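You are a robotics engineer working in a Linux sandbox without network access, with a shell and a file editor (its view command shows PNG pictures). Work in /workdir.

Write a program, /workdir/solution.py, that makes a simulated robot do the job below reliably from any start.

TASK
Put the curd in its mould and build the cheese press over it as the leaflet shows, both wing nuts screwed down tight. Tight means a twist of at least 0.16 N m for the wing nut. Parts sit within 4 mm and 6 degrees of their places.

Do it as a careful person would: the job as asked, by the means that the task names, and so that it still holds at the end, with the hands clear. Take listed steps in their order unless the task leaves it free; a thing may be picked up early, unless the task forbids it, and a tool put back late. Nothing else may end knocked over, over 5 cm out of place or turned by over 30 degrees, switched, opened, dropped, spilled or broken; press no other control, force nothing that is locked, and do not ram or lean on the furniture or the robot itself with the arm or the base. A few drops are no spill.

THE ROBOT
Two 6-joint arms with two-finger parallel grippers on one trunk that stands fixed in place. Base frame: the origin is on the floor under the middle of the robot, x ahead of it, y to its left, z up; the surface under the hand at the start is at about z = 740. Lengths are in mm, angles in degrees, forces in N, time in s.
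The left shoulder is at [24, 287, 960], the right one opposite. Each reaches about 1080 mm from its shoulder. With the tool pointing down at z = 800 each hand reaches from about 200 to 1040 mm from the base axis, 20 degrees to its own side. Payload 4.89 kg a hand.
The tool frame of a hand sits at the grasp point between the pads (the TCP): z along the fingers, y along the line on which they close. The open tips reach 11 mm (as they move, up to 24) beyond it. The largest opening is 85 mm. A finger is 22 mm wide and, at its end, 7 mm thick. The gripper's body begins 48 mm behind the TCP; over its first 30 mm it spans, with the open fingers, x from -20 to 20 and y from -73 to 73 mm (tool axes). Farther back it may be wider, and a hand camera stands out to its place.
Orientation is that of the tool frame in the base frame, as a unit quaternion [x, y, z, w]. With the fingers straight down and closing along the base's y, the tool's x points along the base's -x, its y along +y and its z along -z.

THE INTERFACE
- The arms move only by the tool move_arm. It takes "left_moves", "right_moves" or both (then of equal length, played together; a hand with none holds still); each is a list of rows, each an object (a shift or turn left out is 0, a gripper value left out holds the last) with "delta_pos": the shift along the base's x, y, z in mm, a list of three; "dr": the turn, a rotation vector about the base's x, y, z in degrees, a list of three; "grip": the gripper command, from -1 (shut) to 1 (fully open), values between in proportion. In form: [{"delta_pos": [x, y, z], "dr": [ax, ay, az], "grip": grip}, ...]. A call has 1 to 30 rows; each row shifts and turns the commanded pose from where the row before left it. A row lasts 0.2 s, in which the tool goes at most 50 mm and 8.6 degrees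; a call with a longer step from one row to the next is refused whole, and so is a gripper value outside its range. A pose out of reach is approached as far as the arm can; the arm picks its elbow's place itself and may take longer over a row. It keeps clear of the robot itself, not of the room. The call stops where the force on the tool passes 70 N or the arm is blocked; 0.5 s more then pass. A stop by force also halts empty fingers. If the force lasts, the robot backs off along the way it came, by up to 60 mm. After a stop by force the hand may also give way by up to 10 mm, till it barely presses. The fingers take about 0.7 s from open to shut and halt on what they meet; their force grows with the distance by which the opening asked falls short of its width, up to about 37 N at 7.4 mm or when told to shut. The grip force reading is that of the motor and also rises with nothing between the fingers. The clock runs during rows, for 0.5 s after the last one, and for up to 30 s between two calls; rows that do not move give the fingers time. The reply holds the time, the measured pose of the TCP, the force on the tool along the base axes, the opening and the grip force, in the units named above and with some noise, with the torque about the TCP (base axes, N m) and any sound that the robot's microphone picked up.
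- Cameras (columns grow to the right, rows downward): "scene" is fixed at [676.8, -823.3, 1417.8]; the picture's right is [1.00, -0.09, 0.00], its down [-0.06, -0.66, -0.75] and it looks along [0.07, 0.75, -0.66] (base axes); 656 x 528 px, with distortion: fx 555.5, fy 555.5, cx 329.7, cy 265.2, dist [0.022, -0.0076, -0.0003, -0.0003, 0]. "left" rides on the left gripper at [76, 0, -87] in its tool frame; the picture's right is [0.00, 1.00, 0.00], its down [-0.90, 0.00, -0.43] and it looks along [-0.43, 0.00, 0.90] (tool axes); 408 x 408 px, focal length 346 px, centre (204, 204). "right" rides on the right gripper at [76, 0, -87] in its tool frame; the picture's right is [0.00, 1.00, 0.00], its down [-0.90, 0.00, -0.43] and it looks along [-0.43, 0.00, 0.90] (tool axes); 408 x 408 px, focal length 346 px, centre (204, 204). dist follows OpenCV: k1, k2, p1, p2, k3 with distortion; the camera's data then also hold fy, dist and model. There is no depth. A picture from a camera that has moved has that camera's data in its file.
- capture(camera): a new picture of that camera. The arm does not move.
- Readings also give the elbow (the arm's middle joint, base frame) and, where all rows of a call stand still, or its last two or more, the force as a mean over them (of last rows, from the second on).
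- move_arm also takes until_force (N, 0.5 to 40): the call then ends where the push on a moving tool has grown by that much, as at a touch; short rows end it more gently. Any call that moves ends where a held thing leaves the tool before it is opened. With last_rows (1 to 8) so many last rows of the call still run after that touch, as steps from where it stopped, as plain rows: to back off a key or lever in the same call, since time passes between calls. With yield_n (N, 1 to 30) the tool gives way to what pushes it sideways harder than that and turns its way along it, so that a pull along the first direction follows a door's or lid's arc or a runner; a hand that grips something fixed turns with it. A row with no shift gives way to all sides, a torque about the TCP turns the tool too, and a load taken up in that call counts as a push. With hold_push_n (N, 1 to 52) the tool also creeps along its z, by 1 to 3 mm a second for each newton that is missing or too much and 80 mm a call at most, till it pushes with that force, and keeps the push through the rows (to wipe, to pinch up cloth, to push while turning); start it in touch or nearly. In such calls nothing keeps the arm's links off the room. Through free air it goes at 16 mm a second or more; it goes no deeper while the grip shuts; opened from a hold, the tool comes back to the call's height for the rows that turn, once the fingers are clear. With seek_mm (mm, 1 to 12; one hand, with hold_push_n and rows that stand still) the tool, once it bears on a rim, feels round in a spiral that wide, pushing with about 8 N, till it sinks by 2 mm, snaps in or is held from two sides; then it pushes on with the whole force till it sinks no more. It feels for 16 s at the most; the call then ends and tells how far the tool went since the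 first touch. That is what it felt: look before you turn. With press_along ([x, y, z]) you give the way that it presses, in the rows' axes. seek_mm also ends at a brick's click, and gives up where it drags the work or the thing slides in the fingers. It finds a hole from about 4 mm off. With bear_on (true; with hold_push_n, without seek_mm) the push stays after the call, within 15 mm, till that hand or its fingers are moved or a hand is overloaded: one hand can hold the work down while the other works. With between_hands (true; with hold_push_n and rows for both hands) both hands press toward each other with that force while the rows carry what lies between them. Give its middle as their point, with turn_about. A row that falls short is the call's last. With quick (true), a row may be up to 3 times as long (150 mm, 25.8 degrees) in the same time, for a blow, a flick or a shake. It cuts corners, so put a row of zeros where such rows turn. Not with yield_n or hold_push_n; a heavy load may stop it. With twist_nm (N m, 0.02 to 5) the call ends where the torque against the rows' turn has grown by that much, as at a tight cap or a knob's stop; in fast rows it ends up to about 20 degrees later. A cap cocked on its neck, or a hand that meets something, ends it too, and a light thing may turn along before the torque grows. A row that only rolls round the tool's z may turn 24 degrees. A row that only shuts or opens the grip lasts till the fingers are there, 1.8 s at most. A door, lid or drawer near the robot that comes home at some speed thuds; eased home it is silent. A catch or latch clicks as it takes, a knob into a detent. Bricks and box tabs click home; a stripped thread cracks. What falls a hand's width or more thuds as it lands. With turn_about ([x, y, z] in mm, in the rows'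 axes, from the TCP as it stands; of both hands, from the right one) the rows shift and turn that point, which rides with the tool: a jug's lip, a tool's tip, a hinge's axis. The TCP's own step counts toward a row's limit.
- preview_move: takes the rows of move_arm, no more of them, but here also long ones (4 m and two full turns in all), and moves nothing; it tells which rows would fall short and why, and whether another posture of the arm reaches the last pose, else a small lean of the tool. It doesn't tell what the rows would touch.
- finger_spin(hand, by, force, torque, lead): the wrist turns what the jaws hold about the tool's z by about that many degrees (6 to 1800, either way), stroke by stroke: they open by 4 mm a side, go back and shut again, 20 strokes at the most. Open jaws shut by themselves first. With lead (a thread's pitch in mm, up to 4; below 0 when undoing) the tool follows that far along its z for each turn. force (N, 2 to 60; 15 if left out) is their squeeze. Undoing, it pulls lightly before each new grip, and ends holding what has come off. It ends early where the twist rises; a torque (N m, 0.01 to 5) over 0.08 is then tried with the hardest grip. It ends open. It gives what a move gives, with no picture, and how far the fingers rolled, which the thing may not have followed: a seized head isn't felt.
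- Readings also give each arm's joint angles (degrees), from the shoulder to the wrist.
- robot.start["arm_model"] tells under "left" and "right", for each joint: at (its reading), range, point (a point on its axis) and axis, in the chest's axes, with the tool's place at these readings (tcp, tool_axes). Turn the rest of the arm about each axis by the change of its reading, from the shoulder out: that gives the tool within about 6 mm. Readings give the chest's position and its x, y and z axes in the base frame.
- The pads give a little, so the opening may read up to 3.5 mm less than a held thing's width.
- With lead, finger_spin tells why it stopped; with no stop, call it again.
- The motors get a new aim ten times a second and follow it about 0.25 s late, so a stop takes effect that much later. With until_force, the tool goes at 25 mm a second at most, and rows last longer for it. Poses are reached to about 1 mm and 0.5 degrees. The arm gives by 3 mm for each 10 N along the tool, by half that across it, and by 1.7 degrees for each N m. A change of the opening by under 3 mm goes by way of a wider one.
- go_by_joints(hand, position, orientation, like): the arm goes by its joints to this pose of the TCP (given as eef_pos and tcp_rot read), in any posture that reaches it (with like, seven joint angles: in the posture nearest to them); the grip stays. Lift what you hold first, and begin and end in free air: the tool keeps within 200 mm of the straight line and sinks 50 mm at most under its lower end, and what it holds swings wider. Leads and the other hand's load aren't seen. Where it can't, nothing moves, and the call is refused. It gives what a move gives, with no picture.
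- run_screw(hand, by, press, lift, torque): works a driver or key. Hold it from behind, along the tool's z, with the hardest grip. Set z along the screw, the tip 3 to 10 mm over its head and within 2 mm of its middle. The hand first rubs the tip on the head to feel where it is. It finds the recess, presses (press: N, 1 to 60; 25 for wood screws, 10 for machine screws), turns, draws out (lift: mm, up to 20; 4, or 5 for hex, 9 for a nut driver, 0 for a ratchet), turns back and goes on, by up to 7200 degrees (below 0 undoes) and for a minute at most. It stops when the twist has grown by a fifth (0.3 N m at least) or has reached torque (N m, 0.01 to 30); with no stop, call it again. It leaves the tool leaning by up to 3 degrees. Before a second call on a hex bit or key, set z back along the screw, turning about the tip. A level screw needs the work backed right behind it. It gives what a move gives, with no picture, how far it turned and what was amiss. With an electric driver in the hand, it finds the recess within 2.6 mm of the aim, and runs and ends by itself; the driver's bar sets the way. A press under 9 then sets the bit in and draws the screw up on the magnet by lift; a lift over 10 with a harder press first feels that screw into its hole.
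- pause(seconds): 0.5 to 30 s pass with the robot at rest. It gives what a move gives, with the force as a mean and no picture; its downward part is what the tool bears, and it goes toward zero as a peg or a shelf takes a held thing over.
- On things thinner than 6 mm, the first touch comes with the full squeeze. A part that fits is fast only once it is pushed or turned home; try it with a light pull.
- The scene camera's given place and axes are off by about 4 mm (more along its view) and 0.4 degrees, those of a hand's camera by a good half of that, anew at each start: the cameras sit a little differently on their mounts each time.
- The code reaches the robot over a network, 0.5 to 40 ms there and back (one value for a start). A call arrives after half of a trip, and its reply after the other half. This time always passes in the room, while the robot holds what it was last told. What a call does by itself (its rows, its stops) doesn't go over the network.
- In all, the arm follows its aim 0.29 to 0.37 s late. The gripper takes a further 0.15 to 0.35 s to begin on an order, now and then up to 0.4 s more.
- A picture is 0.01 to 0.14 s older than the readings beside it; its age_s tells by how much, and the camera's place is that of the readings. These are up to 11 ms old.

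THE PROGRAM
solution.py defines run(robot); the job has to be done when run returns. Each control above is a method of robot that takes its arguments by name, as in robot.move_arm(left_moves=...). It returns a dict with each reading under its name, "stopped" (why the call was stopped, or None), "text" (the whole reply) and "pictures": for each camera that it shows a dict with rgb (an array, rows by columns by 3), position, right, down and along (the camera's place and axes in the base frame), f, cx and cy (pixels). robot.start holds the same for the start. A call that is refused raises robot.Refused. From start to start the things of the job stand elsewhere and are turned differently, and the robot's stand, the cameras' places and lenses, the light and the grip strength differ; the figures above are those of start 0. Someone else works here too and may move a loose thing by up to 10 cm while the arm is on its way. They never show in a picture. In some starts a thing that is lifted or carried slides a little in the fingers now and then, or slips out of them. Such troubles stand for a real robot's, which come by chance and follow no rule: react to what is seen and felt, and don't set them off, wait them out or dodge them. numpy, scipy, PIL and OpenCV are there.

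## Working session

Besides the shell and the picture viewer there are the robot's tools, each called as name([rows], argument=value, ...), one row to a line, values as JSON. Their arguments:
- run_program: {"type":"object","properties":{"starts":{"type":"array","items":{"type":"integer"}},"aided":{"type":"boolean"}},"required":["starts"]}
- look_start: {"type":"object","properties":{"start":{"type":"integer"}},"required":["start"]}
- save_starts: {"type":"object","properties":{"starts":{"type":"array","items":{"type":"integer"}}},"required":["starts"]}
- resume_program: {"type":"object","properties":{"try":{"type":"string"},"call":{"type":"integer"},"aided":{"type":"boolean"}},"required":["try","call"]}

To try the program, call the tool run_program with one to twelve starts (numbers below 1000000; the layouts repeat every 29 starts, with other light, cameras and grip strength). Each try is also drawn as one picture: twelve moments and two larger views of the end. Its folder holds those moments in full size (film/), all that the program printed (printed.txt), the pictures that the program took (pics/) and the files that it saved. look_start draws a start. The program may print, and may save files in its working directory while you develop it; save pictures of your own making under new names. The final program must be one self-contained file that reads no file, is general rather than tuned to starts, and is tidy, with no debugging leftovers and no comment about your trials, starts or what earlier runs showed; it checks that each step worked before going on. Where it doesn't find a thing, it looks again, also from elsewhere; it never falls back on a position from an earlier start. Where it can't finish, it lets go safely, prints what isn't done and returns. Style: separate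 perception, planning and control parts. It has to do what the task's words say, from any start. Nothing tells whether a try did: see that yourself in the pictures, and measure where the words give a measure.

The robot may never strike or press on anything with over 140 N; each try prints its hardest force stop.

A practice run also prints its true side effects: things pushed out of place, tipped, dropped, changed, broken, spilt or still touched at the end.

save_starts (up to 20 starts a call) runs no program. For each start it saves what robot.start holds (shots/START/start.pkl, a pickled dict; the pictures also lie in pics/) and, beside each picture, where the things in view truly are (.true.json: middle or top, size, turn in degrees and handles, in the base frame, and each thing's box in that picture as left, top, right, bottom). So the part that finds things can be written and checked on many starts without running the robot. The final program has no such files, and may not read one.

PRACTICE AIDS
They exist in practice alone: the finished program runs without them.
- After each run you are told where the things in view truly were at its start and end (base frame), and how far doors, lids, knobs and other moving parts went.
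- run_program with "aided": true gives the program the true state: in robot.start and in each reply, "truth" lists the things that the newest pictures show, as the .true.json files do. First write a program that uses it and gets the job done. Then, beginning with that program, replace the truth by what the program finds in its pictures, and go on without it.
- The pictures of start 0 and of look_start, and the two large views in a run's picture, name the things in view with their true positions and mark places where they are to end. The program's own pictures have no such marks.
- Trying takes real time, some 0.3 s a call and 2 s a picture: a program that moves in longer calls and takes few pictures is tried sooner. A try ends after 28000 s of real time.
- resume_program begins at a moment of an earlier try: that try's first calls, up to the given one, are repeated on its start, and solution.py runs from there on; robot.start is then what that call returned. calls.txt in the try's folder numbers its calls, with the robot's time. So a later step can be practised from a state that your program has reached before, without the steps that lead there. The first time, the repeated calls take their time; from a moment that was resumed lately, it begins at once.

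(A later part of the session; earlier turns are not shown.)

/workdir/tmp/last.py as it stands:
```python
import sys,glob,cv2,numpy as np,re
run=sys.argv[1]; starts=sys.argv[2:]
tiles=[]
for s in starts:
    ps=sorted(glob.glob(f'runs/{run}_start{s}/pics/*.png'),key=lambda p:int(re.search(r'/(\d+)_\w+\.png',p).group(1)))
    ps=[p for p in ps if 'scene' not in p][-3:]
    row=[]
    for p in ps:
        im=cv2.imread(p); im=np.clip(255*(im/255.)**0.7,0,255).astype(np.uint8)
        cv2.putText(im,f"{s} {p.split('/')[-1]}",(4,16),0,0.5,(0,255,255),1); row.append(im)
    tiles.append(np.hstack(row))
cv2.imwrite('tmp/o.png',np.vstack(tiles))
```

View /workdir/tmp/o2.png

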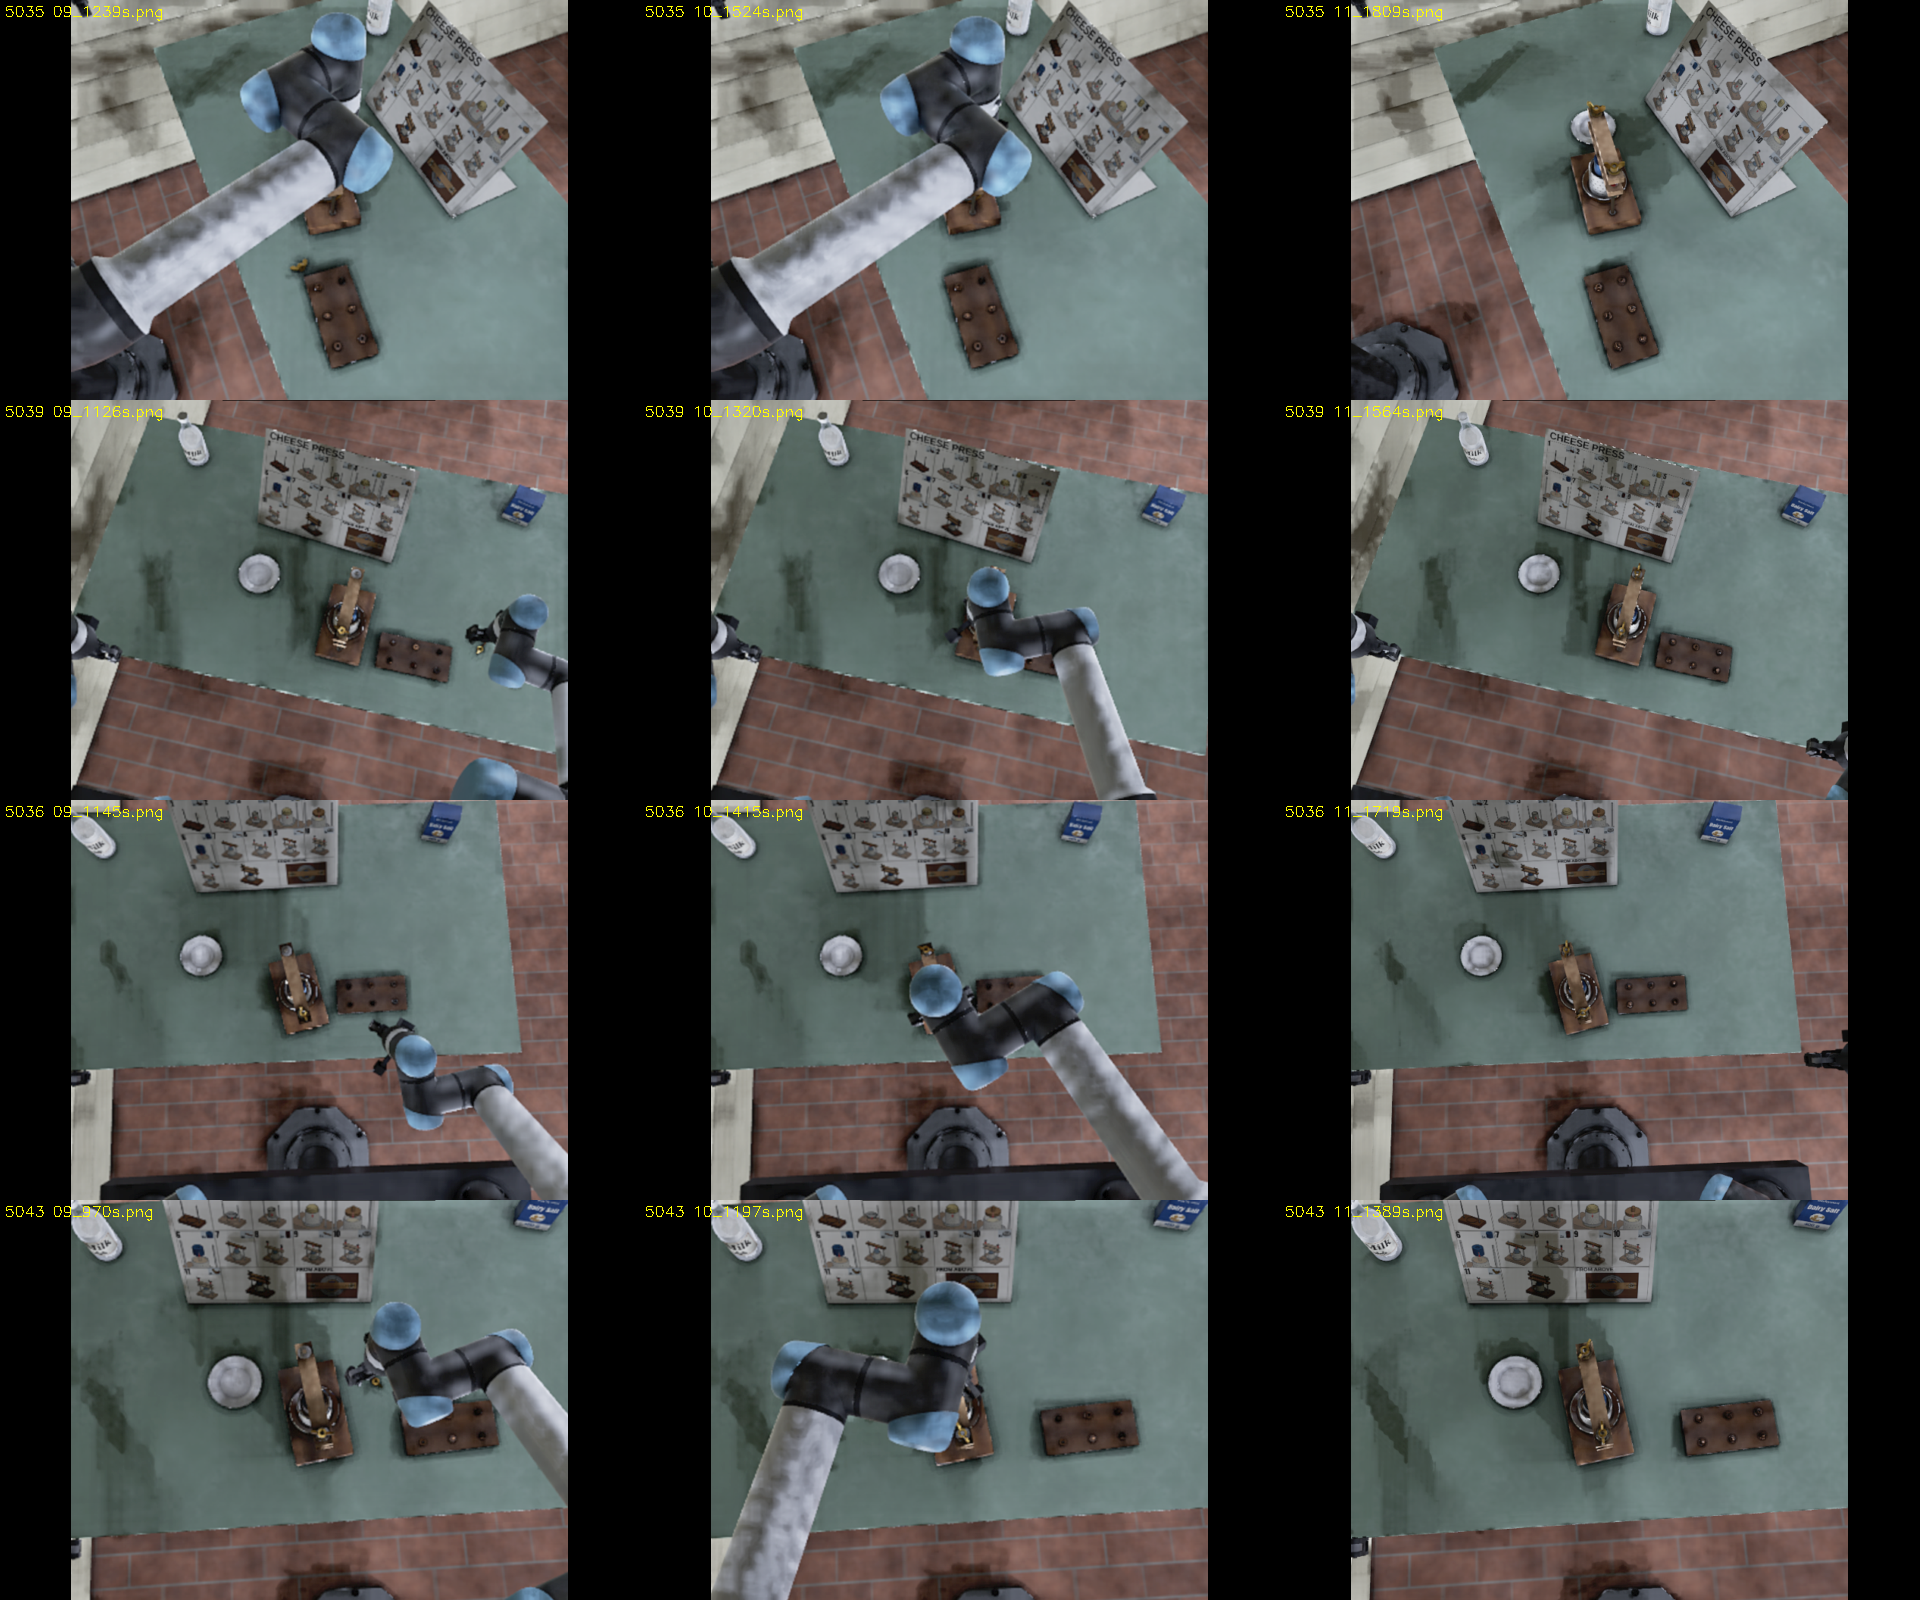

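run_program(starts=[5047,5048,5049,5050,5051])

```text
start 5047: the program ran to its end; ended at 1554 s after 875 calls; force stops 0; side effects: none; picture: runs/037_start5047/film.png
truly, at the start (base frame, mm): press base middle [725.0, 108.0, 850.0], turned 85.0 degrees; whey pan middle [655.0, 286.0, 751.0], turned -89.0 degrees; cheese mould middle [676.0, 398.0, 777.0], turned -73.0 degrees; wrapped curd middle [965.0, 359.0, 767.0], turned 46.0 degrees; follower disc middle [797.0, 434.0, 756.0], turned -152.0 degrees; blue pusher middle [783.0, 557.0, 758.0], turned 42.0 degrees; press bar middle [976.0, -212.0, 748.0], turned 100.0 degrees; press spring middle [910.0, -239.0, 754.0], turned 174.0 degrees; thick washer middle [649.0, -152.0, 760.0], turned -73.0 degrees; press bar middle [687.0, -321.0, 748.0], turned -17.0 degrees; press spring middle [897.0, 21.0, 754.0], turned -137.0 degrees; thick washer middle [698.0, -136.0, 760.0], turned -73.0 degrees; wing nut middle [874.0, -159.0, 751.0], turned -147.0 degrees; wing nut middle [654.0, -191.0, 761.0], turned -150.0 degrees; peg board middle [673.0, -144.0, 752.0], turned -73.0 degrees; curd saucer middle [870.0, 310.0, 748.0], turned -90.0 degrees
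truly, at the end (base frame, mm): press base middle [725.0, 108.0, 850.0], turned 84.0 degrees; whey pan middle [726.0, 108.0, 785.0], turned -177.0 degrees; cheese mould middle [725.0, 107.0, 815.0], turned -52.0 degrees; follower disc middle [725.0, 108.0, 852.0], turned 175.0 degrees; blue pusher middle [725.0, 107.0, 866.0], turned -20.0 degrees; press bar middle [724.0, 107.0, 936.0], turned -96.0 degrees; press spring middle [717.0, 30.0, 914.0], turned -174.0 degrees; thick washer middle [732.0, 184.0, 946.0], turned -24.0 degrees; press bar middle [725.0, 107.0, 892.0], turned 84.0 degrees; thick washer middle [717.0, 29.0, 946.0], turned -21.0 degrees; wing nut middle [717.0, 30.0, 961.0], turned 1.0 degrees; wing nut middle [732.0, 185.0, 961.0], turned -32.0 degrees
The pan is in its place.
The mould has slipped from the fingers.
The mould is in its place.
The curd is in its place.
The follower is in its place.
The pusher is in its place.
The bar is in its place.
The spring is in its place.
The spring is in its place.
The bar is in its place.
The washer is in its place.
The washer is in its place.
The wing nut is in its place.
The wing nut has shifted in the fingers.
The wing nut is in its place.
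A wing nut holds against 0.28 N m.
A wing nut holds against 0.27 N m.
A wing nut holds against 0.27 N m.
The press is built and tight.

start 5048: the program ran to its end; ended at 1330 s after 744 calls; force stops 0; side effects: none; picture: runs/037_start5048/film.png
truly, at the start (base frame, mm): press base middle [706.0, 71.0, 850.0], turned 142.0 degrees; whey pan middle [708.0, 294.0, 751.0], turned 74.0 degrees; cheese mould middle [936.0, 181.0, 777.0], turned -88.0 degrees; wrapped curd middle [623.0, 487.0, 767.0], turned -31.0 degrees; follower disc middle [857.0, 445.0, 756.0], turned -121.0 degrees; blue pusher middle [885.0, 548.0, 758.0], turned -156.0 degrees; press bar middle [794.0, -176.0, 748.0], turned -91.0 degrees; press spring middle [919.0, -141.0, 754.0], turned 0.0 degrees; thick washer middle [657.0, -161.0, 760.0], turned -108.0 degrees; press bar middle [905.0, -46.0, 748.0], turned 81.0 degrees; press spring middle [872.0, -220.0, 754.0], turned 135.0 degrees; thick washer middle [706.0, -177.0, 760.0], turned -108.0 degrees; wing nut middle [819.0, -273.0, 751.0], turned -73.0 degrees; wing nut middle [954.0, -101.0, 751.0], turned -167.0 degrees; peg board middle [681.0, -169.0, 752.0], turned -108.0 degrees
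truly, at the end (base frame, mm): press base middle [706.0, 71.0, 850.0], turned 141.0 degrees; whey pan middle [706.0, 70.0, 785.0], turned 64.0 degrees; cheese mould middle [704.0, 70.0, 815.0], turned -96.0 degrees; wrapped curd middle [703.0, 70.0, 809.0], turned -60.0 degrees; follower disc middle [704.0, 70.0, 852.0], turned -143.0 degrees; blue pusher middle [704.0, 70.0, 866.0], turned -179.0 degrees; press bar middle [705.0, 71.0, 892.0], turned 142.0 degrees; press spring middle [644.0, 119.0, 914.0], turned 42.0 degrees; thick washer middle [767.0, 23.0, 946.0], turned -105.0 degrees; press bar middle [707.0, 71.0, 936.0], turned -39.0 degrees; thick washer middle [645.0, 119.0, 946.0], turned -150.0 degrees; wing nut middle [767.0, 22.0, 961.0], turned 171.0 degrees; wing nut middle [645.0, 119.0, 961.0], turned 11.0 degrees
The pan is in its place.
The mould is in its place.
The curd is in its place.
The follower is in its place.
The pusher is in its place.
The bar is in its place.
The spring is in its place.
The spring is in its place.
The bar is in its place.
The washer is in its place.
The washer is in its place.
The wing nut is in its place.
The wing nut is in its place.
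A wing nut holds against 0.25 N m.
A wing nut holds against 0.25 N m.
A wing nut holds against 0.44 N m.
The press is built and tight.

start 5049: the program ran to its end; ended at 1404 s after 763 calls; force stops 0; side effects: none; picture: runs/037_start5049/film.png
truly, at the start (base frame, mm): press base middle [725.0, 48.0, 850.0], turned 0.0 degrees; whey pan middle [672.0, 268.0, 751.0], turned -107.0 degrees; cheese mould middle [744.0, 386.0, 777.0], turned -180.0 degrees; wrapped curd middle [871.0, -71.0, 767.0], turned -155.0 degrees; follower disc middle [894.0, 377.0, 756.0], turned -8.0 degrees; blue pusher middle [887.0, 541.0, 758.0], turned -31.0 degrees; press bar middle [819.0, -337.0, 748.0], turned 101.0 degrees; press spring middle [927.0, -296.0, 770.0], turned 52.0 degrees; thick washer middle [653.0, -267.0, 760.0], turned -61.0 degrees; press bar middle [919.0, -294.0, 748.0], turned -81.0 degrees; press spring middle [624.0, -55.0, 754.0], turned 124.0 degrees; thick washer middle [699.0, -241.0, 760.0], turned -61.0 degrees; wing nut middle [840.0, -264.0, 753.0], turned -175.0 degrees; wing nut middle [999.0, -177.0, 751.0], turned 113.0 degrees; peg board middle [676.0, -254.0, 752.0], turned -61.0 degrees
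truly, at the end (base frame, mm): press base middle [725.0, 47.0, 850.0], turned 0.0 degrees; whey pan middle [725.0, 48.0, 785.0], turned -134.0 degrees; cheese mould middle [725.0, 48.0, 815.0], turned 137.0 degrees; follower disc middle [724.0, 48.0, 852.0], turned -40.0 degrees; blue pusher middle [723.0, 48.0, 866.0], turned -77.0 degrees; press bar middle [725.0, 48.0, 892.0], turned -180.0 degrees; press spring middle [803.0, 48.0, 914.0], turned 40.0 degrees; thick washer middle [804.0, 48.0, 946.0], turned -7.0 degrees; press bar middle [725.0, 48.0, 936.0], turned 0.0 degrees; press spring middle [647.0, 48.0, 914.0], turned 97.0 degrees; thick washer middle [647.0, 48.0, 946.0], turned -116.0 degrees; wing nut middle [647.0, 47.0, 961.0], turned 4.0 degrees; wing nut middle [803.0, 48.0, 961.0], turned -44.0 degrees
The pan is in its place.
The mould is no longer where it was.
The mould is in its place.
The curd is in its place.
The follower is in its place.
The pusher is in its place.
The bar is in its place.
The spring is in its place.
The spring is in its place.
The bar is in its place.
The washer is in its place.
The washer is in its place.
The wing nut is in its place.
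The wing nut is in its place.
A wing nut holds against 0.28 N m.
A wing nut holds against 0.26 N m.
A wing nut holds against 0.27 N m.
The press is built and tight.

start 5050: the program ran to its end; ended at 1369 s after 752 calls; force stops 0; side effects: none; picture: runs/037_start5050/film.png
truly, at the start (base frame, mm): press base middle [728.0, 45.0, 850.0], turned -86.0 degrees; whey pan middle [796.0, 425.0, 751.0], turned -164.0 degrees; cheese mould middle [632.0, 232.0, 777.0], turned -126.0 degrees; wrapped curd middle [889.0, 81.0, 767.0], turned 53.0 degrees; follower disc middle [604.0, 508.0, 756.0], turned 142.0 degrees; blue pusher middle [691.0, 384.0, 758.0], turned -95.0 degrees; press bar middle [775.0, -212.0, 748.0], turned -115.0 degrees; press spring middle [842.0, -29.0, 754.0], turned 107.0 degrees; thick washer middle [569.0, -199.0, 760.0], turned -101.0 degrees; press bar middle [804.0, -387.0, 748.0], turned 161.0 degrees; press spring middle [617.0, 122.0, 754.0], turned 145.0 degrees; thick washer middle [620.0, -209.0, 760.0], turned -101.0 degrees; wing nut middle [900.0, -304.0, 751.0], turned -154.0 degrees; wing nut middle [744.0, -265.0, 767.0], turned -47.0 degrees; peg board middle [594.0, -204.0, 752.0], turned -101.0 degrees; curd saucer middle [820.0, 260.0, 748.0], turned -90.0 degrees
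truly, at the end (base frame, mm): press base middle [728.0, 45.0, 850.0], turned -86.0 degrees; whey pan middle [729.0, 46.0, 785.0], turned 132.0 degrees; cheese mould middle [729.0, 46.0, 815.0], turned -145.0 degrees; follower disc middle [728.0, 46.0, 852.0], turned 106.0 degrees; blue pusher middle [729.0, 46.0, 866.0], turned -137.0 degrees; press bar middle [728.0, 46.0, 936.0], turned -87.0 degrees; press bar middle [728.0, 46.0, 892.0], turned -87.0 degrees; thick washer middle [723.0, 123.0, 946.0], turned -94.0 degrees; wing nut middle [723.0, 123.0, 961.0], turned 2.0 degrees; wing nut middle [733.0, -33.0, 961.0], turned 129.0 degrees; peg board middle [594.0, -204.0, 752.0], turned -101.0 degrees
The pan is in its place.
The mould is no longer where it was.
The mould has slipped from the fingers.
The mould is in its place.
The curd is in its place.
The follower is in its place.
The pusher is in its place.
The bar is in its place.
The spring is in its place.
The spring is in its place.
The bar is in its place.
The washer is in its place.
The washer is in its place.
The wing nut is in its place.
The wing nut is in its place.
A wing nut holds against 0.30 N m.
A wing nut holds against 0.26 N m.
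A wing nut holds against 0.30 N m.
The press is built and tight.

start 5051: the program ran to its end; ended at 1301 s after 700 calls; force stops 0; side effects: none; picture: runs/037_start5051/film.png
truly, at the start (base frame, mm): press base middle [691.0, -71.0, 850.0], turned -12.0 degrees; whey pan middle [571.0, 279.0, 751.0], turned 55.0 degrees; cheese mould middle [752.0, 400.0, 777.0], turned -90.0 degrees; wrapped curd middle [797.0, 120.0, 767.0], turned -30.0 degrees; follower disc middle [613.0, 132.0, 756.0], turned -10.0 degrees; blue pusher middle [898.0, 452.0, 758.0], turned -39.0 degrees; press bar middle [770.0, -275.0, 748.0], turned -84.0 degrees; press spring middle [840.0, 37.0, 754.0], turned 77.0 degrees; thick washer middle [649.0, -270.0, 760.0], turned -90.0 degrees; press bar middle [858.0, -384.0, 748.0], turned -84.0 degrees; press spring middle [758.0, -402.0, 754.0], turned -151.0 degrees; thick washer middle [701.0, -270.0, 760.0], turned -90.0 degrees; wing nut middle [603.0, -235.0, 751.0], turned -101.0 degrees; wing nut middle [939.0, -109.0, 751.0], turned -135.0 degrees; peg board middle [675.0, -270.0, 752.0], turned -90.0 degrees; curd saucer middle [794.0, 209.0, 748.0], turned -116.0 degrees
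truly, at the end (base frame, mm): press base middle [691.0, -71.0, 850.0], turned -12.0 degrees; whey pan middle [692.0, -70.0, 785.0], turned 13.0 degrees; cheese mould middle [691.0, -71.0, 815.0], turned -145.0 degrees; wrapped curd middle [691.0, -71.0, 809.0], turned -54.0 degrees; follower disc middle [690.0, -70.0, 852.0], turned -41.0 degrees; blue pusher middle [691.0, -70.0, 866.0], turned -92.0 degrees; press bar middle [690.0, -72.0, 936.0], turned 168.0 degrees; press bar middle [690.0, -71.0, 892.0], turned -12.0 degrees; thick washer middle [615.0, -55.0, 946.0], turned -56.0 degrees; wing nut middle [615.0, -55.0, 961.0], turned -52.0 degrees; peg board middle [675.0, -270.0, 752.0], turned -90.0 degrees
The pan is in its place.
The mould is in its place.
The curd is in its place.
The follower is in its place.
The pusher is in its place.
The bar is in its place.
The spring is in its place.
The spring is in its place.
The bar is in its place.
The washer is in its place.
The washer is in its place.
The wing nut is in its place.
The wing nut is in its place.
A wing nut holds against 0.28 N m.
A wing nut holds against 0.27 N m.
A wing nut holds against 0.27 N m.
The press is built and tight.
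```

```bash
cd /workdir
python3 tmp/last.py 037 5050 5051; cmp solution.py tmp/final_B.py && echo same
for d in runs/035_* runs/036_* runs/037_*; do cmp -s $d/solution.py solution.py || echo DIFF $d; done
echo slips; grep -c "slipped" runs/03[567]_*/printed.txt | grep -v ':0'
cat runs/03[567]_*/printed.txt | grep -v "in its place\|holds against" | sed 's/[0-9.]* mm/N mm/' | sort | uniq -c
cat runs/03[567]_*/printed.txt | grep "holds against" | sort | sed -n '1p;$p'
grep -n "open(\|truth\|imwrite\|pickle" solution.py | head
```

```text
same
slips
runs/035_start5024/printed.txt:1
runs/036_start5035/printed.txt:3
runs/036_start5038/printed.txt:1
runs/036_start5045/printed.txt:1
runs/037_start5047/printed.txt:1
runs/037_start5050/printed.txt:1
      3 The follower has slipped from the fingers.
      2 The mould has slipped from the fingers.
      3 The mould is no longer where it was.
      4 The mould was N mm off the middle.
      1 The pan has slipped from the fingers.
     29 The press is built and tight.
      1 The pusher has slipped from the fingers.
      1 The pusher is no longer where it was.
      1 The spring has shifted in the fingers.
      1 The spring is not between the fingers.
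      1 The spring would not go into its place.
      1 The washer has slipped from the fingers.
      2 The wing nut did not sit right in the fingers.
      3 The wing nut has shifted in the fingers.
A wing nut holds against 0.25 N m.
A wing nut holds against 0.44 N m.
```

View /workdir/tmp/o.png

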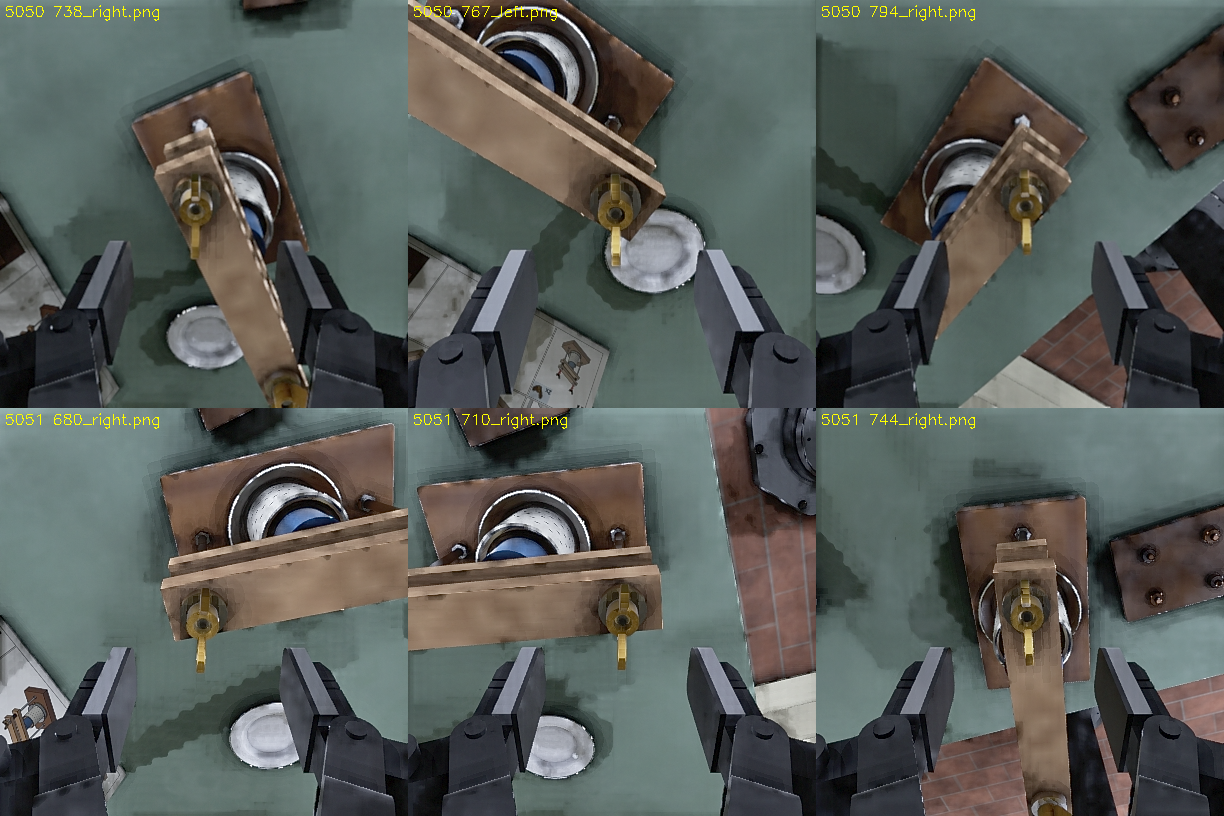

